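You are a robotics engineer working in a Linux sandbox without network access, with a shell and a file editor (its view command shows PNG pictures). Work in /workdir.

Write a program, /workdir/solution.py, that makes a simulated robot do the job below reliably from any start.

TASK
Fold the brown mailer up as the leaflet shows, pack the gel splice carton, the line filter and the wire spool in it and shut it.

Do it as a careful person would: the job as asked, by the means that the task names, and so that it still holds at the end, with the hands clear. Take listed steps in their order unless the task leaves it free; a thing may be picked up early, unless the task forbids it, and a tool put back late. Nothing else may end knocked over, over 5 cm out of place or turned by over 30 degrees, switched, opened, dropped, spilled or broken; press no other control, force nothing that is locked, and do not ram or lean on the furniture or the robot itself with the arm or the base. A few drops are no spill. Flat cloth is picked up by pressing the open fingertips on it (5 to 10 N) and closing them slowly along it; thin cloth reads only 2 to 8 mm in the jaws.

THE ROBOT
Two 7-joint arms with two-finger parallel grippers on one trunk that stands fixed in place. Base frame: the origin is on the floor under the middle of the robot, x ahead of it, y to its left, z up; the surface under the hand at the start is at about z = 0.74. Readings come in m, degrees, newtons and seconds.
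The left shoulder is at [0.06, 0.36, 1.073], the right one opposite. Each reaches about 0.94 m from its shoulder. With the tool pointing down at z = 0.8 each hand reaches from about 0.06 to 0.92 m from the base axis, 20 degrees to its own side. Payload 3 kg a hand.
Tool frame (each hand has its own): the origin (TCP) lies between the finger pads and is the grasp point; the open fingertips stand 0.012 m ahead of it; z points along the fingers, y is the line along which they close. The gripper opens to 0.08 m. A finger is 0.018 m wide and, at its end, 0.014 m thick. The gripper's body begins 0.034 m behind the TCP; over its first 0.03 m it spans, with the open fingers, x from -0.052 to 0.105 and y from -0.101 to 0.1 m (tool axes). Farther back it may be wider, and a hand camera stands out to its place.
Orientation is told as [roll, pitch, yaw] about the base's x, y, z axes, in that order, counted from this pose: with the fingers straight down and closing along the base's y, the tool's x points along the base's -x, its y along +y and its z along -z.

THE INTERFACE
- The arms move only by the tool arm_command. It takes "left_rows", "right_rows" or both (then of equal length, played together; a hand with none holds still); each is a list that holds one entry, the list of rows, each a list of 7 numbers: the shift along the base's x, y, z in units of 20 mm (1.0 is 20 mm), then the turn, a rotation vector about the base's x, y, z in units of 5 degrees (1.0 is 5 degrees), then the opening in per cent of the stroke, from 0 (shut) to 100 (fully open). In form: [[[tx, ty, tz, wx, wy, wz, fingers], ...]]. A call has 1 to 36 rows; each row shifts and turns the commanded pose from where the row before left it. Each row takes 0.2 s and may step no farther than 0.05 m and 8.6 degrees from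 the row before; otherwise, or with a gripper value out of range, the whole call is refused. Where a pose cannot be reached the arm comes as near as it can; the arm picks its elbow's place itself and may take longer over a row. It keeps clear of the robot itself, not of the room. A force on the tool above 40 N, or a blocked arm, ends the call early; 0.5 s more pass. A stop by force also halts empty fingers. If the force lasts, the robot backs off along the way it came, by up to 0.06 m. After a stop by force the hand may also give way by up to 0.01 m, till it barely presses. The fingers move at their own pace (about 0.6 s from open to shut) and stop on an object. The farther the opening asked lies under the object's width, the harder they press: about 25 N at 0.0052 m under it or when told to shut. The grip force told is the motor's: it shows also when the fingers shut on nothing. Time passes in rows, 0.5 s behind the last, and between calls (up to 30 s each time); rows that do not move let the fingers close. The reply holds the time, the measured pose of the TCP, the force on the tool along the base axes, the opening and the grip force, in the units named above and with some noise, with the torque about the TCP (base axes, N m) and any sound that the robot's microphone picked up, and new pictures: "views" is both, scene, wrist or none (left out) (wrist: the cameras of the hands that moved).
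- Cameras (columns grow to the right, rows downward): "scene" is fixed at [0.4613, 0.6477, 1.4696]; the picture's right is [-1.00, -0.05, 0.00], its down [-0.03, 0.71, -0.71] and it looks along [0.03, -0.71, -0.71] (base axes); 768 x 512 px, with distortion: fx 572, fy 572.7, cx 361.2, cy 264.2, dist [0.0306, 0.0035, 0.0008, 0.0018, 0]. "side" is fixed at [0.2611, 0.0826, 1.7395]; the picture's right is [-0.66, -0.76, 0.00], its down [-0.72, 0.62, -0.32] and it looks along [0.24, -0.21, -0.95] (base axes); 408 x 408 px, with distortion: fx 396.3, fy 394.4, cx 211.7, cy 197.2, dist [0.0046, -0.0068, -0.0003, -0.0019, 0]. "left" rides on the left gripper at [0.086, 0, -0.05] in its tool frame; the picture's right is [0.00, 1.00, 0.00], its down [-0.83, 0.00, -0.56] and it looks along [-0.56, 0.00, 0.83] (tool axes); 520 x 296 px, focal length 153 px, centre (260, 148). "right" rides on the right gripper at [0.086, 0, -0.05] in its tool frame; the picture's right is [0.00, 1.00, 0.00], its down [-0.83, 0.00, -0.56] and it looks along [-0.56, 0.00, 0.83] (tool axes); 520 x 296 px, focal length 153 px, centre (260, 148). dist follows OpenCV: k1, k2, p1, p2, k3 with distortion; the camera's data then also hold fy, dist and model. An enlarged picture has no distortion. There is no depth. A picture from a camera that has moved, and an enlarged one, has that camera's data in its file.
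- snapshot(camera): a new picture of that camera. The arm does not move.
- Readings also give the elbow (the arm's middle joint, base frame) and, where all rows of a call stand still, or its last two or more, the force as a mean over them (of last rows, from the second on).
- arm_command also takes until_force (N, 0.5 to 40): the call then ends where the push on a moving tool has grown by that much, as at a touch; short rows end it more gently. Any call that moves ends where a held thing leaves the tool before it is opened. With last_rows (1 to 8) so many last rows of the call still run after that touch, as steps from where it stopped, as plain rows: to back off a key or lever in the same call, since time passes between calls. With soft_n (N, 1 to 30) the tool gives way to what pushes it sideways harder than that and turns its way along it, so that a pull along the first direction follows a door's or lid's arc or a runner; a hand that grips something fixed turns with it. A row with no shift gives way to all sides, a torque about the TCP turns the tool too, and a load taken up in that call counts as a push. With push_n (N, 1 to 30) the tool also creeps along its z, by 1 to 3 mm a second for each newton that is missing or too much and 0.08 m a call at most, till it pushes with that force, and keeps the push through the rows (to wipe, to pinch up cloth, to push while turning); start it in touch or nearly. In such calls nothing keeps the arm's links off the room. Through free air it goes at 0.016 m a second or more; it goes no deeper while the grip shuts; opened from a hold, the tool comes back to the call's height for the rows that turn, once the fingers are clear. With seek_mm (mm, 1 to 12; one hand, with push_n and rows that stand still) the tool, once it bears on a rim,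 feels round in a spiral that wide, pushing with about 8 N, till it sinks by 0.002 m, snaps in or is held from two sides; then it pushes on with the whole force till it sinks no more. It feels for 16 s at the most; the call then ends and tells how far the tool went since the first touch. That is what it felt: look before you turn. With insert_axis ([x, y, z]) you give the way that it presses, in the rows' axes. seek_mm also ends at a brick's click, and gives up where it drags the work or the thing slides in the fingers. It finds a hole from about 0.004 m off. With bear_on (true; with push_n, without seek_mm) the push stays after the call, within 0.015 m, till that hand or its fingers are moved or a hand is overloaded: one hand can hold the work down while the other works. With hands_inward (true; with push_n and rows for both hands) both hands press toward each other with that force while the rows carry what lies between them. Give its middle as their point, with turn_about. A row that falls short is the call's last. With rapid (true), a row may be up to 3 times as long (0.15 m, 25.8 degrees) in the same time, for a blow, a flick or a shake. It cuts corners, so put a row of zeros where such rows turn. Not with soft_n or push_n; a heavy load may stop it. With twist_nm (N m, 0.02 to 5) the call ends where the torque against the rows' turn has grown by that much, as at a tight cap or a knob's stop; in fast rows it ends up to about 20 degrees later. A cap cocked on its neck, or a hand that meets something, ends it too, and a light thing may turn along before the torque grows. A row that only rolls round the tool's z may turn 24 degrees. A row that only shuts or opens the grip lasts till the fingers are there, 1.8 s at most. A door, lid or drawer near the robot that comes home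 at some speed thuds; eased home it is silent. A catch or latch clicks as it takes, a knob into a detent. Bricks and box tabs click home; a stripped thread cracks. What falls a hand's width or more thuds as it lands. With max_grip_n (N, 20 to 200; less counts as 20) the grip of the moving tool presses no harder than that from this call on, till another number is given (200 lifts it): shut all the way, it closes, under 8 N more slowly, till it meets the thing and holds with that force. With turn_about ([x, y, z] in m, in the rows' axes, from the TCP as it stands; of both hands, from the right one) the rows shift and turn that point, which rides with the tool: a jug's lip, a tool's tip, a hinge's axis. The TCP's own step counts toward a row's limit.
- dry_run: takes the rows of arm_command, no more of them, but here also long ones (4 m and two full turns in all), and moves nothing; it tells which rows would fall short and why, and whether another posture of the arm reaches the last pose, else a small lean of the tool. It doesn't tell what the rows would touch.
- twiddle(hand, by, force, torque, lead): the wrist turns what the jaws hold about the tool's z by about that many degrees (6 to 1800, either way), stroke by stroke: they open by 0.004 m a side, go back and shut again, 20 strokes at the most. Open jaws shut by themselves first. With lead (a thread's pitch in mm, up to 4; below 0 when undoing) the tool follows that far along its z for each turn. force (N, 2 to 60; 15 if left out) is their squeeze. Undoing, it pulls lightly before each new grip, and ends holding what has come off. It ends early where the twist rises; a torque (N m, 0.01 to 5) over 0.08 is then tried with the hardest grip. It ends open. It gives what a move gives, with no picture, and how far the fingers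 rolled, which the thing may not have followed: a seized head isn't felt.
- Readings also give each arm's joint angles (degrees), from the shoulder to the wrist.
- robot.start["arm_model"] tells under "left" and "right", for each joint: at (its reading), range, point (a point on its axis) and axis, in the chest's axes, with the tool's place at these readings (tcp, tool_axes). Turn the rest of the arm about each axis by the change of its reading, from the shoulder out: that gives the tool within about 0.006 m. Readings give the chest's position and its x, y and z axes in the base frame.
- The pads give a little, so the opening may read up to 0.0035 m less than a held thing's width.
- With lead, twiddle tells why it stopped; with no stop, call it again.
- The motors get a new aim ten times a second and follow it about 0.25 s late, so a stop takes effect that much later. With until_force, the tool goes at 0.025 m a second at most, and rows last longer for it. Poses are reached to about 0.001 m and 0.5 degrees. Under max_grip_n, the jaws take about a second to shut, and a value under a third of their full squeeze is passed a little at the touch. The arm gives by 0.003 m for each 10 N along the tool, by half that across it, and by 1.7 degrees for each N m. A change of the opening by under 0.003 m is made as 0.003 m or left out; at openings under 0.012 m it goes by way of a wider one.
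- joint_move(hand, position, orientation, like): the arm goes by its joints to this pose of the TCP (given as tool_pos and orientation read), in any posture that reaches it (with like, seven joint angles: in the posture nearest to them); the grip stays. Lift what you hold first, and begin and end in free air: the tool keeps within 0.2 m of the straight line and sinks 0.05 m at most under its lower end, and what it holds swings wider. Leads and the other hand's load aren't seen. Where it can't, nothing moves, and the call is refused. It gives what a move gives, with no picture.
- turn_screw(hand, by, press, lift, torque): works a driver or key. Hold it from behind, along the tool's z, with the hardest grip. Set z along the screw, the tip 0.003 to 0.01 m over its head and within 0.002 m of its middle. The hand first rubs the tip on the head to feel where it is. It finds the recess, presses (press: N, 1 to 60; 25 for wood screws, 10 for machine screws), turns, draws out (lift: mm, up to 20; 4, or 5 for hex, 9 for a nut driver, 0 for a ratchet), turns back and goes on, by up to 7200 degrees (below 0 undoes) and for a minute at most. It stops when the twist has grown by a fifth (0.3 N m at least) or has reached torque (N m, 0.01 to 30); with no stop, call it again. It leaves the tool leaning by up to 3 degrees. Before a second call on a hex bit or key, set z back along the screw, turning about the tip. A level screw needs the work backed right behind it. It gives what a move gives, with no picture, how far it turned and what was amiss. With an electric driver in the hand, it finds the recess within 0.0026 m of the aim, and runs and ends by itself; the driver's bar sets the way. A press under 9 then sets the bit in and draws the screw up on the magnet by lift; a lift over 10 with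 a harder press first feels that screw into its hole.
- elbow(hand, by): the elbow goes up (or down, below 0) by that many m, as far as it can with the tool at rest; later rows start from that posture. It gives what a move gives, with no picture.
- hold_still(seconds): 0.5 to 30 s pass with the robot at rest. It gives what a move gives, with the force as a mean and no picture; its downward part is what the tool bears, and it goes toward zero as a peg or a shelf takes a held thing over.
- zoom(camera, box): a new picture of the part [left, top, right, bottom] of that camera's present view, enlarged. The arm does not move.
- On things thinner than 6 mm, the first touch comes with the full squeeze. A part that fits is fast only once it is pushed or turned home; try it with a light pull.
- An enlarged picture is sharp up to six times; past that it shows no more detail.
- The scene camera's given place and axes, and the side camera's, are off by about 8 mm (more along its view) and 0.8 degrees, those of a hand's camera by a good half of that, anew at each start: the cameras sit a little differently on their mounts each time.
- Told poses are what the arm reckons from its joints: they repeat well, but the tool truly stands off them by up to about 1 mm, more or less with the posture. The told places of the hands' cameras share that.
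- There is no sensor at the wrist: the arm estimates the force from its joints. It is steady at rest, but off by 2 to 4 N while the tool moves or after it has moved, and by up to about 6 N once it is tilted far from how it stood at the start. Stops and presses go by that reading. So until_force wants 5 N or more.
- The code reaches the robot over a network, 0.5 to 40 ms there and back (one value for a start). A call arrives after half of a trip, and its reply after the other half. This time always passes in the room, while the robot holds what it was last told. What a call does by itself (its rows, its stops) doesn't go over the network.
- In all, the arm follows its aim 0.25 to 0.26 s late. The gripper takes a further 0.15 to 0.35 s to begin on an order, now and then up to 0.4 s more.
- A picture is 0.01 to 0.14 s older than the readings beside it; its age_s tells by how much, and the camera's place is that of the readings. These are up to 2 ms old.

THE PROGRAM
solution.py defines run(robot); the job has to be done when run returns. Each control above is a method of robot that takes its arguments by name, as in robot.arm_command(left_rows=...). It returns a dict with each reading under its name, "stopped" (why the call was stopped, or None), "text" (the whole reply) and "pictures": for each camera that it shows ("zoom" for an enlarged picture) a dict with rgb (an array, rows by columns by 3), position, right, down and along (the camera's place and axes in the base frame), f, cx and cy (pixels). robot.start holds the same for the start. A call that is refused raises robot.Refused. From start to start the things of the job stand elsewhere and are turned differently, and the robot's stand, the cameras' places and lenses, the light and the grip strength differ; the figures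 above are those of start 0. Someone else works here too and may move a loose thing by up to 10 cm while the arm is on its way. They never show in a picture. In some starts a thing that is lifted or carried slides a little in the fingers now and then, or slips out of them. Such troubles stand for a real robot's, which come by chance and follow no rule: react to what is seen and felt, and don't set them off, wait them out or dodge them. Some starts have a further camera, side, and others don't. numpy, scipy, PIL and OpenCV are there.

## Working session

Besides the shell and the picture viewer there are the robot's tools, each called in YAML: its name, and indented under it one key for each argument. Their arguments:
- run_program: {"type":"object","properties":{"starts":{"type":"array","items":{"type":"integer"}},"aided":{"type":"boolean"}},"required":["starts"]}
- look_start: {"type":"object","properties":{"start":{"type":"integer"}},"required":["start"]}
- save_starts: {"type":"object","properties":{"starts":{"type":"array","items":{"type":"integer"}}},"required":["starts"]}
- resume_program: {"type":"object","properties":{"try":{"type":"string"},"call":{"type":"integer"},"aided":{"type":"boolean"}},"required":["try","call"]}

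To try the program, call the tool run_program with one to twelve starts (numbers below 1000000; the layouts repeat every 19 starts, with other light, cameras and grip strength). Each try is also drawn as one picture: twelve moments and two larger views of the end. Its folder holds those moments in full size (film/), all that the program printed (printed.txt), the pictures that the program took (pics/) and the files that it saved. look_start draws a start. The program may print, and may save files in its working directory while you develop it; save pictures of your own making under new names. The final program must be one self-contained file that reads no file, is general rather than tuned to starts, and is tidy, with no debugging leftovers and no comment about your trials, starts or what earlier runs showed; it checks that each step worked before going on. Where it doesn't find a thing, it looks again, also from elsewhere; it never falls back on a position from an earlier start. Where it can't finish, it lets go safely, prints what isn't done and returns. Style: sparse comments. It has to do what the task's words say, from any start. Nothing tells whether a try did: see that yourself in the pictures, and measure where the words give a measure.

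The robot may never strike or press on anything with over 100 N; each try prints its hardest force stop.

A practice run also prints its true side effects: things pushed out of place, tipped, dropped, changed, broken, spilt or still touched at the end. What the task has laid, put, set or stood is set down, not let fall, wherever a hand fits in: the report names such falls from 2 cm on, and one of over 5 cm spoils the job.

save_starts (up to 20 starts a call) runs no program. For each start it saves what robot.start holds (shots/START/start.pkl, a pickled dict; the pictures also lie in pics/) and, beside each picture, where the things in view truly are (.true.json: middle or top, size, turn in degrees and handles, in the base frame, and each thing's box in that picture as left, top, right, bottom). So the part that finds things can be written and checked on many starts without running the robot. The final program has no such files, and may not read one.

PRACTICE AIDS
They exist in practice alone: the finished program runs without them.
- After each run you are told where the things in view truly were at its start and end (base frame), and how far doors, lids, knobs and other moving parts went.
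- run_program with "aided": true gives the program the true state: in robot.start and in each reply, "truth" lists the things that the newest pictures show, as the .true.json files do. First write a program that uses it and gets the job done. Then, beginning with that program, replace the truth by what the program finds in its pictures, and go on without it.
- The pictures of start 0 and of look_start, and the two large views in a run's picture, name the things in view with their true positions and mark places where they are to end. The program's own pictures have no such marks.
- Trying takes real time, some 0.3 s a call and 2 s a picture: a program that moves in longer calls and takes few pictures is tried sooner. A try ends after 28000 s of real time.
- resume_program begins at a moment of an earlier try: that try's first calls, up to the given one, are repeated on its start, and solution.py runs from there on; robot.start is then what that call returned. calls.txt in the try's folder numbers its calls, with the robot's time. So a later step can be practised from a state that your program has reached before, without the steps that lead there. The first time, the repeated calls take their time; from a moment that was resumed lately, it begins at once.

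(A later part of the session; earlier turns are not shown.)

resume_program:
  try: "075_start45"
  call: 422
  aided: true

```text
start 45: the program ran to its end; ended at 869 s after 164 calls; force stops 0; side effects: none; picture: runs/080_start45/film.png
truly, at the start (base frame, m): brown mailer middle [0.491, 0.126, 0.741], turned -83.0 degrees; gel splice carton middle [0.482, -0.224, 0.748], turned 7.0 degrees; brown mailer inside top [0.495, 0.127, 0.743], turned -83.0 degrees; line filter middle [0.631, -0.098, 0.749], turned 33.0 degrees; wire spool middle [0.671, 0.369, 0.748], turned -129.0 degrees; brown mailer right inner wall middle [0.515, -0.067, 0.741], turned to -0.0 degrees (shut 90.0, open 0.0); brown mailer right wall top middle [0.51, -0.031, 0.741], turned to -0.0 degrees (shut 90.0, open 0.0); brown mailer right outer wall middle [0.506, 0.005, 0.741], turned to -0.0 degrees (shut 90.0, open 0.0); brown mailer right back ear middle [0.587, 0.03, 0.741], turned to 0.0 degrees (shut 90.0, open 0.0); brown mailer left inner wall middle [0.467, 0.32, 0.741], turned to -0.0 degrees (shut 90.0, open 0.0); brown mailer left back ear middle [0.56, 0.243, 0.741], turned to 0.0 degrees (shut 90.0, open 0.0); brown mailer left wall top middle [0.471, 0.284, 0.741], turned to -0.0 degrees (shut 90.0, open 0.0); brown mailer left lid wing middle [0.645, 0.248, 0.741], turned to 0.0 degrees (shut 90.0, open 0.0); brown mailer right front ear middle [0.421, 0.009, 0.741], turned to -0.0 degrees (shut 90.0, open 0.0); brown mailer left outer wall middle [0.476, 0.247, 0.741], turned to -0.0 degrees (shut 90.0, open 0.0); brown mailer right lid wing middle [0.67, 0.046, 0.741], turned to 0.0 degrees (shut 90.0, open 0.0)
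truly, at the end (base frame, m): brown mailer middle [0.438, 0.036, 0.741], turned -91.0 degrees; gel splice carton middle [0.439, 0.013, 0.751], turned 0.0 degrees; line filter middle [0.437, 0.06, 0.752], turned -1.0 degrees; wire spool middle [0.432, 0.013, 0.768], turned -100.0 degrees; brown mailer tuck flap middle [0.377, 0.036, 0.865], turned to 36.6 degrees (shut 90.0, open 0.0); brown mailer left lid wing middle [0.435, 0.111, 0.817], turned to 92.8 degrees (shut 90.0, open 0.0); brown mailer lid middle [0.448, 0.035, 0.837], turned to 53.9 degrees (shut 90.0, open 0.0); brown mailer left wall top middle [0.439, 0.121, 0.808], turned to 91.3 degrees (shut 90.0, open 0.0); brown mailer left inner wall middle [0.439, 0.117, 0.776], turned to 88.0 degrees (shut 90.0, open 0.0); brown mailer left outer wall middle [0.439, 0.124, 0.775], turned to 89.6 degrees (shut 90.0, open 0.0); brown mailer right lid wing middle [0.433, -0.04, 0.817], turned to 92.6 degrees (shut 90.0, open 0.0); brown mailer front wall middle [0.386, 0.036, 0.775], turned to 90.4 degrees (shut 90.0, open 0.0); brown mailer right wall top middle [0.436, -0.05, 0.808], turned to 93.1 degrees (shut 90.0, open 0.0); brown mailer back wall middle [0.489, 0.035, 0.775], turned to 90.8 degrees (shut 90.0, open 0.0); brown mailer right outer wall middle [0.436, -0.053, 0.775], turned to 89.6 degrees (shut 90.0, open 0.0); brown mailer right inner wall middle [0.437, -0.046, 0.776], turned to 86.3 degrees (shut 90.0, open 0.0)
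truly, parts that move: brown mailer right inner wall turns from 90 (shut) to 0 (open) degrees: -0 at the start, -0 to 86.3 on the way, 86.3 at the end; brown mailer right wall top turns from 90 (shut) to 0 (open) degrees: -0 at the start, -0 to 93.4 on the way, 93.1 at the end; brown mailer right outer wall turns from 90 (shut) to 0 (open) degrees: -0 at the start, -0 to 90.4 on the way, 89.6 at the end; brown mailer right back ear turns from 90 (shut) to 0 (open) degrees: 0 at the start, 0 to 0 on the way, 0 at the end; brown mailer left inner wall turns from 90 (shut) to 0 (open) degrees: -0 at the start, -0 to 88 on the way, 88 at the end; brown mailer left back ear turns from 90 (shut) to 0 (open) degrees: 0 at the start, 0 to 0 on the way, 0 at the end; brown mailer left wall top turns from 90 (shut) to 0 (open) degrees: -0 at the start, -0 to 92 on the way, 91.3 at the end; brown mailer left lid wing turns from 90 (shut) to 0 (open) degrees: 0 at the start, 0 to 92.9 on the way, 92.8 at the end
TROUBLE 586 Trouble('the lid fold does not hold') ['exp:1633', 'expect:751']
```

```bash
cd /workdir; dev/lg 80 | grep -v "l\[-3" | sed 's/front=9. //; s/back=9. //; s/[LR][TIW]=[0-9]* //g' | cut -c1-200
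```

```text
runs/080_start45
   ! 426 row 8 (right hand): the force on the tool changed by as much as
   ! 438 row 5 (left hand): the force on the tool changed by as much as 
448 seen [-31.1 92. ] 4.0 a1.00 m0 err [-1.3 -2.6] -0.0 front=91/90 back=91/91 lid=53/53 RW=94/93 LW=95/93 tuck=43/38 g[23 4 11]1 l[-24 1 12]-1 w[24 -4 28]81
   ! 455 row 7 (right hand): the force on the tool changed by as much as
.460 l[-1 -30 172] w57.7/0 F[3 1 0] r[96 -11 81] w50.0/0 F[1 2 -1] box [0 3 1] 0.0 t0 lid=53 tuck=38 lid@[1 13 98] tuck@[ 0 -57 126]
.463 l[-1 -30 172] w57.7/0 F[2 1 0] r[96 -11 80] w49.7/0 F[1 1 2] box [0 3 1] 0.0 t0 lid=53 tuck=38 lid@[1 13 98] tuck@[ 0 -56 126]
.466 l[-1 -30 172] w57.7/0 F[2 1 0] r[97 -11 79] w49.7/0 F[1 1 5] box [0 3 1] 0.0 t0 lid=53 tuck=38 lid@[1 13 98] tuck@[ 0 -56 126]
.469 l[-1 -30 172] w57.7/0 F[3 1 0] r[97 -11 79] w49.7/0 F[2 1 9] box [0 3 1] 0.0 t0 lid=53 tuck=38 lid@[1 13 98] tuck@[ 0 -56 126]
.472 l[-1 -30 172] w57.7/0 F[3 1 0] r[97 -11 78] w49.7/0 F[3 1 11] box [0 3 1] 0.0 t0 lid=53 tuck=38 lid@[1 13 98] tuck@[ 0 -56 126]
.475 l[-1 -30 172] w57.7/0 F[2 1 0] r[97 -10 78] w49.7/0 F[2 0 13] box [0 3 1] 0.0 t0 lid=53 tuck=38 lid@[1 13 98] tuck@[ 0 -56 126]
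.478 l[-1 -30 172] w57.7/0 F[3 1 0] r[97 -10 78] w49.7/0 F[3 0 15] box [0 3 1] 0.0 t0 lid=53 tuck=38 lid@[1 13 98] tuck@[ 0 -56 126]
.481 l[-1 -36 132] w57.7/0 F[2 1 2] r[97 -10 78] w49.7/0 F[3 0 15] box [0 3 1] 0.0 t0 lid=54 tuck=41 lid@[1 13 97] tuck@[ 0 -57 123]
.484 l[-1 -35 129] w57.7/1 F[2 1 2] r[97 -10 78] w49.7/0 F[3 0 14] box [0 3 1] 0.0 t0 lid=56 tuck=43 lid@[1 12 96] tuck@[ 0 -59 118]
.487 l[-1 -33 124] w57.7/0 F[1 -1 1] r[97 -10 78] w50.0/0 F[3 0 14] box [0 3 1] 0.0 t0 lid=59 tuck=47 lid@[1 11 94] tuck@[ 1 -61 111]
.490 l[-1 -30 123] w57.7/0 F[2 -2 1] r[97 -10 78] w50.0/0 F[3 0 14] box [0 3 1] 0.0 t0 lid=60 tuck=50 lid@[1 11 93] tuck@[ 0 -61 107]
.493 l[-1 -22 123] w57.7/0 F[2 -1 2] r[98 -10 78] w50.0/0 F[3 1 13] box [0 3 1] 0.0 t0 lid=62 tuck=50 lid@[1 11 92] tuck@[ 0 -61 104]
.496 l[-1 -22 123] w57.7/0 F[2 -1 1] r[97 -10 78] w50.0/0 F[3 0 14] box [0 3 1] 0.0 t0 lid=62 tuck=50 lid@[1 11 92] tuck@[ 0 -61 104]
.499 l[-1 -10 121] w57.7/0 F[1 -2 2] r[98 -10 77] w49.7/0 F[4 0 14] box [0 4 1] -1.0 t0 back=89 lid=65 tuck=48 lid@[0 12 90] tuck@[ 0 -61 101]
.502 l[-1 -10 121] w57.7/0 F[1 -1 1] r[98 -10 77] w49.7/0 F[3 2 14] box [0 4 1] -1.0 t0 back=89 lid=65 tuck=47 lid@[0 11 90] tuck@[ 0 -61 101]
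.505 l[-1 -10 121] w57.7/1 F[1 -1 1] r[98 -10 77] w49.7/0 F[3 2 16] box [0 4 1] -1.0 t0 back=89 lid=65 tuck=47 lid@[0 11 90] tuck@[ 0 -61 101]
.508 l[-1 -2 113] w58.1/1 F[1 -4 2] r[97 -10 76] w50.0/0 F[2 2 13] box [-2 8 1] -3.0 t0 back=89 lid=71 tuck=46 lid@[-2 14 86] tuck@[-5 -60 90]
.511 l[-1 -2 113] w58.1/2 F[1 -4 2] r[97 -10 75] w49.7/0 F[3 2 13] box [-2 8 1] -3.0 t0 back=89 lid=71 tuck=46 lid@[-2 14 86] tuck@[-5 -60 91]
.514 l[-1 -2 113] w58.1/1 F[1 -4 2] r[97 -10 75] w49.7/0 F[3 2 13] box [-2 8 1] -3.0 t0 back=89 lid=71 tuck=46 lid@[-2 14 86] tuck@[-5 -60 91]
.517 l[-1 -2 113] w57.7/1 F[1 -3 2] r[97 -10 75] w49.7/0 F[3 1 16] box [-2 8 1] -3.0 t0 back=89 lid=71 tuck=46 lid@[-2 14 86] tuck@[-5 -60 91]
.520 l[-2 -6 104] w58.1/1 F[1 -2 3] r[97 -9 75] w49.7/0 F[2 2 15] box [-3 11 1] -5.0 t0 back=89 lid=78 tuck=46 lid@[-3 14 80] tuck@[-9 -59 75]
.523 l[-1 -11 97] w57.7/0 F[2 1 1] r[97 -9 75] w50.0/0 F[3 2 15] box [-3 11 1] -5.0 t0 lid=83 tuck=46 lid@[-3 13 75] tuck@[-9 -60 62]
.526 l[-1 -18 94] w57.7/1 F[0 1 2] r[97 -9 74] w50.0/0 F[3 2 14] box [-3 11 1] -5.0 t0 lid=84 tuck=46 lid@[-3 12 73] tuck@[-9 -60 58]
.529 l[-1 -22 94] w60.9/1 F[0 -1 2] r[97 -9 74] w50.0/0 F[3 2 14] box [-3 11 1] -5.0 t0 lid=81 tuck=46 lid@[-3 12 75] tuck@[-10 -61 64]
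.532 l[-1 -22 94] w60.9/0 F[0 -1 2] r[97 -9 74] w50.0/0 F[3 2 14] box [-3 11 1] -5.0 t0 lid=81 tuck=46 lid@[-3 12 76] tuck@[-10 -61 64]
.535 l[-1 -22 94] w60.9/0 F[0 -1 2] r[97 -9 74] w49.7/0 F[3 1 16] box [-3 11 1] -5.0 t0 lid=81 tuck=46 lid@[-3 12 76] tuck@[-10 -61 64]
.538 l[-1 -24 95] w64.8/1 F[1 1 0] r[97 -9 74] w49.7/0 F[3 1 16] box [-3 11 1] -5.0 t0 lid=77 tuck=46 lid@[-3 13 79] tuck@[-10 -61 73]
.541 l[-1 -26 96] w68.9/0 F[1 1 1] r[97 -9 74] w49.7/0 F[3 1 17] box [-3 11 1] -5.0 t0 lid=74 tuck=46 lid@[-3 14 82] tuck@[-10 -60 80]
.544 l[-1 -28 98] w73.1/0 F[2 3 0] r[97 -9 74] w49.7/0 F[3 1 16] box [-3 11 1] -5.0 t0 lid=74 tuck=45 lid@[-3 13 81] tuck@[-10 -61 79]
.547 l[ 0 -29 99] w78.0/0 F[2 1 1] r[97 -9 74] w49.7/0 F[3 1 16] box [-4 11 1] -5.0 t0 lid=76 tuck=45 lid@[-3 13 79] tuck@[-10 -61 74]
.550 l[ 0 -29 98] w78.0/0 F[1 1 3] r[97 -9 74] w49.7/0 F[3 1 16] box [-4 11 1] -5.0 t0 lid=80 tuck=45 lid@[-4 12 76] tuck@[-10 -61 65]
.553 l[ 0 -30 94] w77.7/0 F[0 1 6] r[97 -9 74] w49.7/0 F[3 1 16] box [-4 11 1] -5.0 t0 lid=86 tuck=44 lid@[-4 12 71] tuck@[-10 -61 54]
   ! 554 row 5 (left hand): the force on the tool changed by as much as 
.556 l[ 0 -29 94] w78.0/0 F[0 1 4] r[98 -9 75] w50.0/0 F[1 2 2] box [-4 11 1] -5.0 t0 lid=87 tuck=36 lid@[-4 12 71] tuck@[-10 -62 56]
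.559 l[ 0 -29 93] w77.7/0 F[0 1 7] r[97 -9 75] w49.7/0 F[1 1 3] box [-4 11 1] -5.0 t0 lid=87 tuck=36 lid@[-4 12 71] tuck@[-10 -63 56]
.562 l[ 0 -29 93] w77.3/0 F[0 -1 8] r[97 -9 75] w49.7/0 F[1 1 3] box [-4 12 1] -5.0 t0 lid=87 tuck=36 lid@[-4 12 71] tuck@[-10 -63 56]
.565 l[ 0 -29 93] w77.3/0 F[-2 -2 12] r[97 -9 75] w49.7/0 F[1 2 2] box [-4 12 1] -5.0 t0 lid=87 tuck=36 lid@[-4 12 71] tuck@[-10 -62 56]
.569 l[-1 -14 168] w78.0/0 F[2 0 -2] r[98 -9 75] w49.7/0 F[1 2 2] box [-3 12 1] -5.0 t0 lid=54 tuck=37 lid@[-2 21 97] tuck@[-8 -49 125]
.572 l[-1 -13 177] w78.0/0 F[2 0 0] r[98 -9 75] w49.7/0 F[1 2 2] box [-3 12 1] -5.0 t0 lid=54 tuck=37 lid@[-2 21 97] tuck@[-8 -49 125]
joint_move 584 right [-6.6, -28.1, 21.6, 159.8, 13.7, 47.3, -41.5] [8.2, -26.5, 5.8, 160.0, 3.7, 46.3, -34.1]
586 seen [-34.7 102.3] -0.9 a0.99 m0 err [1.3 -1.4] 0.1 front=91/90 back=91/91 lid=54/54 RW=93/93 LW=95/93 tuck=40/37 g[22 3 11]1 l[-25 0 12]-0 w[22 -4 28]81
TROUBLE 586 Trouble('the lid fold does not hold') ['exp:1633', 'expect:751']
```

```bash
cd /workdir && wc -l src/*.py && cat src/a_core.py
```

```text
  268 src/a_core.py
  372 src/b_vision.py
  151 src/c_look.py
  267 src/d_place.py
  317 src/e_fold.py
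  139 src/f_job.py
 1514 total
"""Folds the brown mailer, packs the three parts and shuts it.

Lengths are mm and angles degrees. The mailer's frame has its origin on the table under the
middle of the base, y toward the lid, x to the right and z up.
"""
from collections import namedtuple
from contextlib import suppress

import cv2
import numpy as np
from scipy.optimize import least_squares
from scipy.spatial.transform import Rotation

X, Y, Z = np.eye(3)
DOWN = np.diag([-1.0, 1.0, -1.0])
HANDS = ('left', 'right')
SIDE = {'left': -1, 'right': 1}
OTHER = {'left': 'right', 'right': 'left'}
TABLE = 740.0
ELBOW_UP = [8, -28, 6, 160, 4, 47, -35]
SCOOPING = [-30, -41, 105, 153, 62, 32, 18]

Pose = namedtuple('Pose', 'p R gap', defaults=(None, None, None))
STILL = Pose()


class Trouble(Exception):
    """A step did not work."""


class Jolt(Trouble):
    """A move was cut short by a force on the hand that held still."""


def sin(a):
    return np.sin(np.radians(a))


def cos(a):
    return np.cos(np.radians(a))


def unit(v):
    return np.asarray(v, float) / np.linalg.norm(v)


def turn(rotvec):
    return Rotation.from_rotvec(np.radians(rotvec)).as_matrix()


def rotvec(R):
    return Rotation.from_matrix(R).as_rotvec(degrees=True)


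def wrap(a, period=360):
    return (a + period / 2) % period - period / 2


def steps(a, b, step):
    """Values from a (left out) to b, at most step apart."""
    return np.linspace(a, b, max(1, int(np.ceil(abs(b - a) / step))) + 1)[1:]


def blend(a, b, angle):
    return a * cos(angle) + b * sin(angle)


class Frame:
    """A frame on the table; a mirrored one lets the left hand do what is written for the right."""

    def __init__(self, origin, axes):
        self.origin, self.axes = np.asarray(origin, float), axes

    @classmethod
    def on_table(cls, x, y, yaw):
        return cls((x, y, TABLE), turn(yaw * Z))

    @property
    def yaw(self):
        return np.degrees(np.arctan2(self.axes[1, 0], self.axes[0, 0]))

    def side(self, hand):
        return Frame(self.origin, self.axes * [SIDE[hand], 1, 1])

    def turned(self, pivot, by):
        R = turn(by)
        return Frame(self.point(pivot - R @ pivot), self.axes @ R)

    def point(self, p):
        return self.origin + np.asarray(p, float) @ self.axes.T

    def local(self, p):
        return (np.asarray(p, float) - self.origin) @ self.axes

    def pose(self, tcp, up, camera, gap=None):
        """up points from the fingertips to the wrist, camera toward the hand camera's side."""
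        z = -unit(self.axes @ up)
        x = self.axes @ camera
        x = unit(x - z * (x @ z))
        return Pose(self.point(tcp), np.c_[x, np.cross(z, x), z], gap)

    def tips(self, at, up, camera, gap=None):
        return self.pose(np.asarray(at, float) + 12 * unit(up), up, camera, gap)


def backed(pose, by, gap=None):
    """The pose drawn back along the fingers."""
    return Pose(pose.p - by * pose.R[:, 2], pose.R, pose.gap if gap is None else gap)


def shifted(pose, by, gap=None):
    return Pose(pose.p + by, pose.R, pose.gap if gap is None else gap)


class Arms:
    MID_YAW = {'left': -63, 'right': 55}
    SHOULDER = {'left': np.array([60, 360, 1073]), 'right': np.array([60, -360, 1073])}

    def __init__(self, robot):
        self.robot, self.last = robot, robot.start
        self.aim = {h: self.measured(h)._replace(gap=min(80, self.width(h))) for h in HANDS}
        self.clicks = 0
        self.unsure = set()

    def measured(self, hand):
        R = Rotation.from_euler('xyz', self.last[hand + '_orientation'], degrees=True).as_matrix()
        return Pose(1000 * np.array(self.last[hand + '_tool_pos']), R @ DOWN)

    def width(self, hand):
        return 1000 * self.last[hand + '_width']

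    def force(self, hand):
        return np.array(self.last[hand + '_contact_force'])

    def holds(self, hand):
        return self.width(hand) > self.aim[hand].gap + 1.5

    def note(self, reply):
        self.last = reply
        self.clicks += 'click' in reply['text']

    def resync(self, hand):
        """After a stop or a press the aim is where the tool stands, less the arm's give."""
        p, R, _ = self.measured(hand)
        f, z = self.force(hand), R[:, 2]
        self.aim[hand] = Pose(p - 0.15 * (f + z * (z @ f)), R, self.aim[hand].gap)
        self.unsure.add(hand)

    def plan(self, paths, step, swing):
        """Rows that take each hand through its poses, the hands keeping time with each other."""
        aim = dict(self.aim)
        rows = {h: [] for h in paths}
        for i in range(max(map(len, paths.values()))):
            legs = {}
            for h, path in paths.items():
                goal = path[i] if i < len(path) else STILL
                goal = Pose(*(old if new is None else new for old, new in zip(aim[h], goal)))
                legs[h] = goal.p - aim[h].p, rotvec(goal.R @ aim[h].R.T), np.clip(goal.gap / 0.8, 0, 100)
                aim[h] = goal
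            size = max(max(np.linalg.norm(d) / step, np.linalg.norm(r) / swing) for d, r, _ in legs.values())
            n = max(1, int(np.ceil(size - 1e-6)))
            for h, (d, r, gap) in legs.items():
                rows[h] += [[float(v) for v in (*d / n / 20, *r / n / 5, gap)]] * n
        return rows, aim

    def move(self, paths, step=40, swing=8, **options):
        """Plays the paths; tells whether they ran to their end."""
        rows, self.aim = self.plan(paths, step, swing)
        count = len(rows[next(iter(rows))])
        for i in range(0, count, 36):
            self.note(self.robot.arm_command(**{h + '_rows': [r[i:i + 36]] for h, r in rows.items()}, **options))
            short, stopped = 'out of reach' in self.last['text'], self.last['stopped'] or ''
            overloaded = 'limit' in stopped or 'block' in stopped
            if short or stopped or 'push_n' in options:
                for h in HANDS if overloaded else rows:
                    self.resync(h)
                if short:
                    raise Trouble('a pose is out of reach')
                if overloaded:
                    raise (Trouble if any(h + ' hand' in stopped for h in rows) else Jolt)('a hand ran into something')
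                return not stopped
        return True

    def go(self, hand, *path, **options):
        return self.move({hand: path}, **options)

    def insist(self, hand, *path, **options):
        """Like go, but goes on when the fingers lose touch with what they squeeze or the other hand is jolted."""
        for _ in range(6):
            with suppress(Jolt):
                if self.go(hand, *path, **options):
                    return
                if 'held thing' not in self.last['stopped']:
                    break
        raise Trouble('the %s hand is held up' % hand)

    def grip(self, hand, gap):
        self.go(hand, Pose(gap=gap), STILL, STILL)

    def touch_down(self, hand):
        if self.go(hand, shifted(self.aim[hand], -14 * Z), step=1.5, until_force=6):
            raise Trouble('nothing was felt under the %s hand' % hand)

    def lean_on(self, hand, force, rows=8, gap=None):
        """Pushes straight down, and goes on doing so till the hand is moved."""
        self.insist(hand, *[Pose(gap=gap)] * rows, push_n=force, bear_on=True, insert_axis=[0, 0, -1])

    def bear_down(self, hand, force):
        for _ in range(8):
            missing = force - self.force(hand)[2]
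            if missing < 2:
                break
            self.go(hand, shifted(self.aim[hand], -min(2, 0.2 * missing) * Z), STILL, STILL)

    def wait(self, seconds):
        self.note(self.robot.hold_still(seconds=seconds))

    def yaw_and_lean(self, hand, R):
        up = -R[:, 2]
        axis = np.cross(Z, up)
        lean = axis / max(np.linalg.norm(axis), 1e-9) * np.degrees(np.arccos(np.clip(up[2], -1, 1)))
        flat = turn(-lean) @ R @ DOWN
        yaw = np.degrees(np.arctan2(flat[1, 0], flat[0, 0]))
        return self.MID_YAW[hand] + wrap(yaw - self.MID_YAW[hand]), lean

    def reach(self, hand, pose):
        return np.linalg.norm(pose.p - 207 * pose.R[:, 2] - self.SHOULDER[hand], axis=-1)

    def strained(self, hand, pose, room=0):
        """Whether the wrist would lie too near to the shoulder, or too far from it."""
        return abs(self.reach(hand, pose) - 552) > 230 - room

    def eased(self, hand, pose):
        away = unit(np.cross(Z, pose.p - self.SHOULDER[hand])) * np.sign(552 - self.reach(hand, pose))
        for _ in range(20):
            if self.strained(hand, pose, 6):
                pose = pose._replace(R=turn(2 * away) @ pose.R)
        return pose

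    def arc(self, hand, start, goal):
        """A straight way along which the wrist turns the way round that its joints allow."""
        (a, u), (b, v) = self.yaw_and_lean(hand, start.R), self.yaw_and_lean(hand, goal.R)
        shares = steps(0, 1, 1 / max(1, abs(b - a) / 23, np.linalg.norm(v - u) / 23, np.linalg.norm(goal.p - start.p) / 140))
        return [self.eased(hand, Pose(start.p + t * (goal.p - start.p), turn(u + t * (v - u)) @ turn((a + t * (b - a)) * Z) @ DOWN, goal.gap))
                for t in shares]

    def drift(self, hand):
        off = np.subtract(self.last[hand + '_joint angles'], ELBOW_UP)
        return abs(off[2] - off[0]) / 2

    def set_posture(self, hand, pose, like=ELBOW_UP):
        """Goes to the pose by the joints: left to drift, the elbow would bring later moves up against their ends."""
        angles = Rotation.from_matrix(pose.R @ DOWN).as_euler('xyz', degrees=True)
        with suppress(self.robot.Refused):
            self.note(self.robot.joint_move(hand=hand, position=(pose.p / 1000).tolist(), orientation=angles.tolist(), like=like))
            self.unsure.add(hand)

    def travel(self, goals):
        """Moves through free air; goals holds a list of poses for each hand."""
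        unsure = self.unsure & set(goals)
        if unsure:
            self.wait(0.5)
            self.aim.update({h: self.measured(h)._replace(gap=self.aim[h].gap) for h in unsure})
            self.unsure -= unsure
        paths = {}
        for h, poses in goals.items():
            paths[h] = [q for a, b in zip([self.aim[h], *poses], poses) for q in self.arc(h, a, b)]
        self.move(paths, step=48, swing=8.4)
```

```bash
cd /workdir && cat src/e_fold.py
```

```text
def front_wall(angle):
    """Directions up along the front wall and toward its inner face."""
    return blend(-Y, Z, angle), blend(Z, Y, angle)


FRONT_HINGE = np.array([0, -51.5, 1.5])
BACK_HINGE = np.array([0, 51.5, 1.5])
SIDE_HINGE = np.array([88.3, 0, 1.5])
LID_HINGE = np.array([0, 53.0, 68.4])


class Folder(Placer):
    """The single moves of the job."""
    keeper = None  # the hand that keeps the lid upright till a side is locked

    def withdraw(self, hand, by):
        """Draws the hand back along its fingers and takes it to its own side."""
        out, rest = backed(self.arms.aim[hand], by), self.rest(hand)
        self.arms.go(hand, out, step=25)
        self.arms.travel({hand: [Pose((out.p + rest.p) / 2 * [1, 1, 0] + rest.p * Z, out.R), rest]})
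        self.retire(hand)

    def pinch(self, hand, grasp, what):
        arms = self.arms
        arms.travel({hand: [shifted(backed(grasp, 50), 60 * Z), backed(grasp, 50)]})
        arms.go(hand, grasp, step=15)
        arms.grip(hand, 0)
        if not 1.5 < arms.width(hand) < 5:
            raise Trouble('the %s is not in the fingers' % what)

    def let_go(self, hand, gap):
        self.arms.grip(hand, gap)
        self.withdraw(hand, 50)

    def raise_front_wall(self):
        """One hand pins the base; the other scoops the overhanging wall up and bends it well over."""
        hand = 'right' if self.box.origin[1] > 0 else 'left'
        arms, box, holder = self.arms, self.box.side(hand), OTHER[hand]
        hold = box.tips((-68, 22, 11), blend(Z, Y, 26), Y, 24)

        def finger(y, z, lean):
            up, camera = blend(Z, -Y, lean), blend(-Y, -Z, lean)
            return box.tips(np.array([30, y, z]) + 9 * camera, up, camera, 0)

        def behind(angle):
            along, inward = front_wall(angle)
            return finger(*(FRONT_HINGE + 57 * along - 1.5 * inward)[1:], min(30, 22 + angle / 6))

        self.retire(holder)
        self.retire(hand)
        arms.set_posture(hand, finger(-130, 100, 10), SCOOPING)
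        arms.travel({holder: [shifted(hold, 150 * Z - 100 * box.axes[:, 0]), shifted(hold, 60 * Z)], hand: [finger(-130, 100, 10)]})
        arms.move({holder: [hold], hand: [finger(-132, 20, 15)]}, step=15)
        arms.touch_down(holder)
        arms.lean_on(holder, 26)
        if not self.done('front'):
            arms.go(hand, finger(-126, -20, 18), finger(-114, -20, 18), step=8, swing=4)
            arms.go(hand, finger(-109, -20, 18), finger(-108, -8, 20), behind(20), step=4)
        arms.go(hand, *[behind(a) for a in steps(20, 130, 8)], *[behind(a) for a in steps(130, 148, 2)])
        arms.wait(10)
        arms.go(hand, *[behind(a) for a in steps(148, 70, 8)])
        arms.go(holder, backed(arms.aim[holder], 40), step=15)
        self.withdraw(hand, 40)
        self.withdraw(holder, 60)

    def on_front_wall(self, box, hand, angle, lean=30, gap=None):
        along, _ = front_wall(angle)
        return box.side(hand).pose(FRONT_HINGE + 50 * X + 58 * along, blend(along, X, lean), X, gap)

    def take_front_wall(self, hand, lean=30):
        self.pinch(hand, self.on_front_wall(self.box, hand, self.folds['front'], lean, 36), 'front wall')

    def slide_to_work(self, hand, lean=30):
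        frame = self.table.frame
        work = Frame(frame.point((self.goal.real, self.depth, 0)), frame.axes)
        self.arms.go(hand, self.on_front_wall(work, hand, self.folds['front'], lean), step=6, swing=2)
        self.box = work

    def tilted(self, hand, angle, pivot=88.3):
        """The mailer's frame with that hand's side lifted."""
        s = SIDE[hand]
        return self.box.turned(np.array([-s * pivot, 0, 0]), -s * angle * Y)

    def fold_back_ear(self, hand):
        """The holder tilts the blank so that a finger gets under the ear."""
        arms, box, holder = self.arms, self.box.side(hand), OTHER[hand]
        pivot = 88 if self.done(holder + ' back ear') else 127

        def hold(tilt):
            return self.on_front_wall(self.tilted(hand, tilt, pivot), holder, 88)

        def finger(x, z, lean, tilt=0):
            up, camera = blend(Z, X, lean), blend(X, -Z, lean)
            return box.tips(box.local(self.tilted(hand, tilt, pivot).side(hand).point((x, 86, z))) + 9 * camera, up, camera, 0)

        def behind(angle, reach, lean, tilt=0):
            return finger(85 + reach * cos(angle) + 1.5 * sin(angle), 1.5 + reach * sin(angle) - 1.5 * cos(angle), lean, tilt)

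        arms.travel({hand: [finger(150, 130, 20)]})
        arms.go(holder, hold(0), *[hold(t) for t in steps(0, 11, 3)], step=6, swing=3)
        arms.go(hand, finger(146, 20, 20, 11), finger(146, -16, 20, 11), finger(133, -16, 20, 11), step=12)
        lift = [finger(128, -8, 20, 9), finger(125, 0, 20, 7), behind(12, 39, 20, 5), behind(24, 37, 20, 2), behind(36, 36, 20)]
        arms.move({hand: lift, holder: [hold(t) for t in (9, 7, 5, 2, 0)]}, step=5)
        arms.go(hand, *[behind(a, 36, max(0, 20 - (a - 36) / 4)) for a in steps(36, 154, 8)])
        arms.wait(5)
        arms.go(hand, *[behind(a, 36, 0) for a in steps(154, 70, 12)])
        arms.go(hand, backed(arms.aim[hand], 60))

    def fold_front_ear(self, hand):
        arms, wall = self.arms, 83
        along, inward = front_wall(wall)

        def behind(angle, r=42):
            ear, face = blend(X, inward, angle), blend(-inward, X, angle)
            clear = 1.5 + 9 * abs(face @ X) + 14 * abs(face @ inward)
            return self.box.side(hand).tips(FRONT_HINGE + 85 * X + r * along + 32 * ear + clear * face, along, X, 0)

        arms.go(OTHER[hand], self.on_front_wall(self.box, OTHER[hand], wall), step=4)
        arms.travel({hand: [behind(-20, 110)]})
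        arms.go(hand, behind(-20), step=20)
        arms.go(hand, *[behind(a) for a in steps(-20, 162, 10)])
        arms.wait(5)
        arms.go(hand, *[behind(a) for a in steps(162, 70, 14)], behind(70, 110))

    def on_lid_corner(self, box, hand, wall, lid, gap=None):
        along = blend(Y, Z, wall + lid)
        corner = BACK_HINGE + 66.9 * blend(Y, Z, wall) + 89 * along + 72 * X
        return box.side(hand).pose(corner, blend(along, X, 55), X, gap)

    def raise_back_wall(self):
        """The right hand tilts the blank by its front wall; the left takes the lid's corner and stands it up."""
        arms = self.arms

        def front(tilt):
            return self.on_front_wall(self.tilted('left', tilt), 'right', 86, lean=-15)

        def lid(tilt, wall, gap=None):
            return self.on_lid_corner(self.tilted('left', tilt), 'left', wall, -max(4 * wall / 89, wall - 76), gap)

        # The tilted blank rides on its right wing, which lifts the lid as if the wall were raised a little.
        start = max(10, self.folds.get('back', 0))
        way = [(max(0, 45 - wall), wall) for wall in np.r_[start, steps(start, 99, 3.7)]]
        grasp = lid(*way[0], 80)
        arms.travel({'left': [shifted(backed(grasp, 50), 60 * Z)]})
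        arms.go('right', *[front(t) for t in steps(0, way[0][0], 4)], step=8, swing=4)
        arms.go('left', backed(grasp, 50), step=25)
        arms.go('left', grasp, step=15)
        arms.grip('left', 0)
        if arms.holds('left'):
            arms.move({'right': [front(t) for t, _ in way], 'left': [lid(*state) for state in way]}, step=12, swing=5)
        if not arms.holds('left'):
            self.let_go('left', 80)
            arms.go('right', front(0), step=4, swing=3)
            raise Trouble('the lid is not in the fingers')
        self.keeper, self.under_way = 'left', {}
        self.folds.update({'back': 89, 'lid': -12, 'right outer': 15, 'right wing': 8})
        arms.lean_on('left', 24)
        self.let_go('right', 36)

    def take_lid_corner(self, hand):
        self.pinch(hand, self.on_lid_corner(self.box, hand, self.folds['back'], self.folds.get('lid', 0), 50), 'lid')

    def roll_side(self, hand):
        """Rolls the side over the ears while the other hand holds the lid's corner."""
        arms, box, holder = self.arms, self.box.side(hand), OTHER[hand]
        held, clicks = arms.aim[holder], arms.clicks

        def hold(tilt):
            lifted = self.tilted(hand, tilt)
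            return Pose(lifted.point(self.box.local(held.p)), lifted.axes @ self.box.axes.T @ held.R)

        def tips(x, z, roll, gap=0):
            return box.tips((x, -5, z), blend(Z, X, roll), -Y, gap)

        def astride(outer, inner, roll, reach, gap=None):
            """One finger bears on the inner wall, reach from its hinge; the angles are from the table."""
            hinge = SIDE_HINGE + 66.9 * blend(X, Z, outer) + 6.9 * blend(X, Z, (outer + inner) / 2)
            across, face = blend(X, -Z, roll), blend(X, Z, inner - 90)
            pad = hinge + reach * blend(X, Z, inner) + 1.5 * face + 14 * across * (across @ face > 0)
            if gap is None:
                outside = blend(X, Z, outer - 90)
                top = SIDE_HINGE + 68.4 * blend(X, Z, outer) + 1.5 * outside
                gap = max((outside @ (top - pad)) / (outside @ across), (top - pad) @ across)
            return tips(*(pad + gap / 2 * across)[::2], roll, gap)

        arms.travel({hand: [tips(262, 110, 20)]})
        if self.folds.get(hand + ' outer', 0) > 9:
            arms.go(hand, tips(258, 10, 20), step=20)
            arms.go(hand, tips(232, 10, 20), tips(228, 24, 22), tips(222, 40, 24), step=6)
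        else:
            arms.go(holder, hold(3), hold(6), step=5, swing=2)
            arms.go(hand, tips(258, 14, 20), step=20)
            arms.go(hand, tips(238, 14, 20), step=8)
            arms.move({hand: [tips(232, 26, 22), tips(226, 38, 24)], holder: [hold(3), hold(0)]}, step=5)
            arms.lean_on(holder, 18)
        arms.go(hand, tips(210, 60, 26), astride(25, 75, 30, 54, 0), step=12)
        for state in ((45, 100, 40, 54, 40), (53, 120, 45, 54, 70), (60, 140, 52, 54), (70, 160, 50, 52), (80, 178, 44, 50),
                      (86, 195, 35, 48), (88, 212, 26, 46), (90, 228, 14, 43), (90, 236, -2, 41), (90, 242, -18, 40),
                      (90, 256, -18, 35), (90, 270, -18, 31), (90, 270, -9, 31)):
            arms.insist(hand, astride(*state), STILL, STILL, step=10, swing=4, until_force=18)
        self.seat(hand, tips(84.5, 38, 0), clicks)
        self.keeper = None
        self.let_go(holder, 50)
        arms.grip(hand, 32)
        arms.go(hand, tips(84.5, 100, 0, 32), step=20)
        self.withdraw(hand, 20)

    def seat(self, hand, clamp, clicks):
        """A light squeeze on the rolled side brings its tab over the slot; the gripper's body presses it home."""
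        arms = self.arms
        for _ in range(3):
            if self.keeper and arms.clicks == clicks:
                # The base creeps forward under the leaning lid, which lifts the back ear into the way.
                arms.insist(hand, clamp._replace(gap=0), *[STILL] * 4, step=10)
                clamp = shifted(clamp, 6 * self.box.axes[:, 1])
                arms.insist(hand, clamp._replace(gap=0), step=2)
            arms.insist(hand, clamp._replace(gap=7.5), *[STILL] * 5, step=10)
            for gap in (7.5, 5):
                for force, rows, opening in ((18, 8, gap), (28, 6, gap), (12, 3, gap), (12, 5, 14)):
                    arms.lean_on(hand, force, rows, opening)
                if arms.clicks > clicks:
                    return arms.lean_on(hand, 28)
            arms.insist(hand, clamp._replace(gap=14), step=5)
        raise Trouble('the %s tab does not click' % hand)

    def put_in(self, part, hold, x, floor):
        """Carries the held part low to the mailer's side, lifts it over the wall and lowers it as far as the hand fits."""
        arms, box, hand = self.arms, self.box, hold.hand
        aside, level = SIDE[hand] * 280, max(-20, box.local(arms.aim[hand].p)[1])
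        y = min(-6, -hold.p @ hold.R[:, 0])

        def tips(x, y, z):
            return box.tips((x, y, z), Z, -Y)

        arms.go(hand, shifted(arms.aim[hand], 12 * Z), shifted(arms.aim[hand], 28 * Z), step=12)
        for way in ([tips(aside, level, 36), tips(aside, -20, 36)], [tips(aside * 0.8, -20, 90), tips(x, -20, 90)]):
            if arms.holds(hand):
                arms.travel({hand: way})
        if arms.holds(hand):
            arms.go(hand, tips(x, y, 90), step=10)
            if not arms.go(hand, tips(x, y, 52), step=5, until_force=10):
                arms.go(hand, tips(x, -20, 90), step=10)
                arms.travel({hand: [tips(aside * 0.8, -20, 90), tips(aside, -20, 36)]})
                raise Trouble('the %s does not go in' % part.name)
            arms.go(hand, tips(x, y, max(25.5, floor + 8.5)), step=4, until_force=8)
            arms.grip(hand, part.width + 7)
            arms.go(hand, tips(x, y, 60), tips(x, -20, 95), step=20)
        self.retire(hand)

    def on_tuck(self, hand, lid=0, tuck=0, gap=None):
        along = blend(Z, -Y, lid + tuck)
        at = LID_HINGE + 99.6 * blend(Z, -Y, lid) + 42 * along + 62 * X
        return self.box.side(hand).pose(at, blend(along, X, 80 if self.done(hand + ' wing') else 65), -X, gap)

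    def fold_wings_and_tuck(self, hand):
        """The other hand holds the lid by the tuck flap, and bends that along with the second wing."""
        arms, holder, tuck = self.arms, OTHER[hand], self.folds.get('tuck', 0)

        def pad(x, ahead, gap=44):
            return self.box.side(hand).tips(LID_HINGE + [x, gap / 2 - ahead, 55], blend(Z, X, 72), X, gap)

        self.pinch(holder, self.on_tuck(holder, -1, tuck, 50), 'tuck flap')
        arms.bear_down(holder, 8)
        arms.travel({hand: [shifted(pad(170, -30), 60 * Z), pad(170, -30)]})
        arms.go(hand, pad(122, -28), step=20)
        arms.go(hand, *[pad(80 + 44 * cos(a), 44 * sin(a) - 12) for a in steps(0, 90, 10)], step=10)
        arms.go(hand, pad(64, 30, 38), pad(52, 26, 30), step=8)
        arms.go(hand, pad(50, 18, 21), STILL, pad(50, 11.5, 14), STILL, STILL)
        arms.wait(5)
        if self.done(holder + ' wing'):
            arms.go(holder, *[self.on_tuck(holder, 0, t) for t in steps(tuck, 88, 6)])
            arms.wait(3)
            arms.go(holder, *[self.on_tuck(holder, 0, t) for t in steps(88, 55, 6)])
        arms.go(hand, pad(52, 26, 34), STILL, pad(80, 32), pad(130, 32), step=12)
        self.withdraw(hand, 20)
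        self.let_go(holder, 50)

    def steady(self, hand):
        at = self.box.side(hand).tips((88.5, -12, 78), blend(Z, X, 42), X, 50)
        self.arms.travel({hand: [shifted(at, 50 * Z + 30 * SIDE[hand] * self.box.axes[:, 0])]})
        self.arms.go(hand, at, step=15)
        self.arms.touch_down(hand)

    def shut_lid(self, hand):
        arms, box, hinge = self.arms, self.box.side(hand), LID_HINGE - 1.5 * Y

        def astride(lid, tuck, gap=58):
            """The front fingertip bears on the tuck flap, the rear one on the lid."""
            along = blend(Z, -Y, lid)
            front = hinge + 99.6 * along + 38 * blend(Z, -Y, lid + tuck) + 1.5 * blend(Y, Z, lid + tuck)
            root = hinge + 1.5 * blend(Y, Z, lid) - front
            rear = front + root - along * (root @ along + np.sqrt(gap ** 2 - root @ root + (root @ along) ** 2))
            return box.tips((front + rear) / 2, np.cross(X, rear - front), X, gap)

        def on_lid(lid, lean, gap=78):
            touch = hinge + 46 * blend(Z, -Y, lid) + 1.5 * blend(Y, Z, lid)
            return box.tips(touch - gap / 2 * blend(Y, -Z, lean), blend(Z, Y, lean), X, gap)

        # A lid that already leans is lifted by the tuck flap, so that this clears the front wall.
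        stands = self.folds.get('lid', 0)
        tucking = ((0, 46), (10, 55), (20, 65), (30, 75), (38, 87), (42, 102), (45, 116), (53, 120), (60, 118), (64, 111))
        way = [astride(max(lid, stands - 0.3 * max(0, tuck - 70)), tuck) for lid, tuck in tucking if stands < 64]
        way += [on_lid(*state) for state in ((66, -12, 61), (68, -7, 65), (70, -2, 69), (73, 3, 73), (76, 8), (81, 12), (87, 12))
                if state[0] > min(stands, 80)]
        self.steady(OTHER[hand])
        arms.travel({hand: [shifted(backed(way[0], 40), 40 * Z), backed(way[0], 40)]})
        for pose in way:
            arms.bear_down(OTHER[hand], 16)
            arms.insist(hand, pose, step=5, swing=3)
        arms.go(hand, shifted(arms.aim[hand], -12 * Z), step=1.5, until_force=8)
        arms.bear_down(hand, 12)
        arms.wait(10)
        arms.go(hand, backed(arms.aim[hand], 80), step=10)
        self.withdraw(hand, 10)
        self.withdraw(OTHER[hand], 40)
```

```bash
cd /workdir && cat src/f_job.py && cat dev/exp.py && cat dev/mk
```

```text
class Job(Folder):
    """The steps of the job, each checked before the next."""

    def front(self):
        self.under_way = {'front': 84}
        for _ in range(2):
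            if not self.done('front'):
                self.place_blank()
            self.raise_front_wall()
            self.expect('left')
            if self.folds['front'] > 82:
                break

    def ears(self, hand):
        holder = OTHER[hand]
        self.take_front_wall(holder)
        self.slide_to_work(holder)
        self.locate(hand)
        self.under_way = {hand + ' back ear': 91, hand + ' front ear': 91}
        if self.folds.get(hand + ' back ear', 0) < 80:
            self.fold_back_ear(hand)
        if self.folds.get(hand + ' front ear', 0) < 80:
            self.fold_front_ear(hand)
        self.withdraw(hand, 20)
        self.let_go(holder, 36)
        self.expect(hand)

    def back(self):
        if not self.keeper:
            self.use('right')
            self.take_front_wall('right', lean=-15)
            self.slide_to_work('right', lean=-15)
            self.locate('left')
            self.under_way = {'back': 55}
            self.raise_back_wall()
        self.locate('right')

    def side(self, hand):
        rolled = {hand + ' ' + name: 90 for name in ('outer', 'top', 'inner')}
        if any(self.folds.get(name, 0) < 80 for name in rolled):
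            if not self.keeper:
                self.use(OTHER[hand])
                self.take_lid_corner(OTHER[hand])
                self.locate(hand)
                self.arms.bear_down(OTHER[hand], 6)
            self.under_way = rolled
            self.roll_side(hand)
        self.folds.update({**rolled, hand + ' front ear': 90, hand + ' back ear': 90, 'lid': -3})
        if self.keeper:
            self.keeper = None
            self.let_go(OTHER[hand], 50)
        self.locate(hand)

    def pack(self, part, x, floor):
        hold = self.take(part)
        if not hold.square:
            self.set_aside(part, hold, flat(self.table.frame.local(self.box.point(corners((-170, 0, 170), (-60, 60), [0])))))
            hold = self.take(part)
        self.put_in(part, hold, x, floor)
        if not self.sees_inside(part, hold.hand):
            self.seek(part)
            raise Trouble('the %s is not in the mailer' % part.name)
        del self.places[part]

    def wing(self, hand):
        self.use(OTHER[hand])
        self.locate(OTHER[hand])
        self.under_way = {hand + ' wing': 96, **({'tuck': 47} if self.done(OTHER[hand] + ' wing') else {})}
        self.fold_wings_and_tuck(hand)
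        self.expect(hand)

    def shut(self):
        self.use('right')
        self.under_way = {'lid': 91, 'tuck': 90}
        self.shut_lid('left')
        self.expect('left')

    def steps(self):
        return [('find the mailer and the parts', self.set_up), ('raise the front wall', self.front),
                ('fold in the right ears', self.ears, 'right'), ('fold in the left ears', self.ears, 'left'),
                ('raise the back wall', self.back),
                ('lock the right side', self.side, 'right'), ('lock the left side', self.side, 'left'),
                ('pack the gel splice carton', self.pack, CARTON, 22, 3), ('pack the line filter', self.pack, FILTER, -26, 3),
                ('pack the wire spool', self.pack, SPOOL, 22, 20),
                ('fold in the right wing', self.wing, 'right'), ('fold in the left wing', self.wing, 'left'),
                ('shut the lid', self.shut)]

    def release(self, hand):
        """Sets down what the hand holds and takes the hand to its rest."""
        arms = self.arms
        if arms.holds(hand):
            if arms.width(hand) > 30:
                arms.go(hand, shifted(arms.aim[hand], (TABLE + 21 - arms.aim[hand].p[2]) * Z), step=4, until_force=8)
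            arms.grip(hand, arms.width(hand) + 14)
        if arms.aim[hand].p[2] < TABLE + 230:
            with suppress(Trouble):
                arms.go(hand, backed(arms.aim[hand], 60), step=20)
        try:
            self.retire(hand)
        except Trouble:
            arms.set_posture(hand, self.rest(hand))

    def recover(self):
        free = [hand for hand in HANDS if hand != self.keeper]
        for hand in free:
            self.release(hand)
        if self.goal is not None:
            self.locate(free[-1], made=self.under_way)

    def attempt(self, name, step, *args):
        """Does the step, if need be after letting go and looking afresh; tells whether it worked."""
        self.under_way = {}
        for again in (False, True, True, True):
            try:
                if again:
                    self.recover()
                step(*args)
                return True
            except (Trouble, self.robot.Refused) as trouble:
                print('%s: %s' % (name, trouble))
        return False

    def clear_off(self):
        for hand in sorted(HANDS, key=lambda hand: hand == self.keeper):
            try:
                self.release(hand)
            except (Trouble, self.robot.Refused) as trouble:
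                print('clear the %s hand: %s' % (hand, trouble))


def run(robot):
    job = Job(robot)
    todo = job.steps()
    while todo and job.attempt(*todo[0]):
        todo.pop(0)
    job.clear_off()
    print('Not done: ' + ', '.join(step[0] for step in todo) if todo else 'The mailer is folded, packed and shut.')

def exp(j, arms):
    SHOW[:] = ['lid', 'tuck']
    j.use('right')
    j.under_way = {'lid': 91, 'tuck': 90}
    # a failing shut: press the lid with the tuck outside
    box, hinge = j.box.side('left'), LID_HINGE - 1.5 * Y
    def on_lid(lid, lean, gap=0):
        touch = hinge + 60 * blend(Z, -Y, lid) + 1.5 * blend(Y, Z, lid)
        return box.tips(touch, blend(Z, Y, lean), X, gap)
    j.steady('right'); arms.bear_down('right', 16)
    arms.travel({'left': [shifted(on_lid(-8, 50), 120 * Z), on_lid(-8, 50)]})
    for l, lean in ((10, 50), (30, 40), (50, 25), (70, 10), (84, 0)):
        arms.insist('left', on_lid(l, lean), step=6, swing=4)
    arms.go('left', shifted(arms.aim['left'], -12 * Z), step=1.5, until_force=8); arms.wait(10)
    arms.go('left', backed(arms.aim['left'], 120), step=10)
    j.recover()
    j.use('right')
    j.robot.cams = 'left right'
    try: j.shut_lid('left')
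    finally: j.robot.cams = None
    j.expect('left')
    raise Trouble('end')
#!/bin/bash
# mk FIRST LAST [run call]
cd /workdir; S=None; [ -n "$3" ] && S=$(cat runs/$(printf %03d $3)_*${5}/state$(printf %03d $4).txt)
(cat src/[a-f]_*.py dev/hook.py ${EXP:+dev/exp.py}; echo "FIRST,LAST=$1,$2"; echo "STATE=$S"; echo "TRACE=${TRACE:-None}") > solution.py; python3 -m py_compile solution.py 2>&1 | cut -c1-200 && python3 dev/names.py
```

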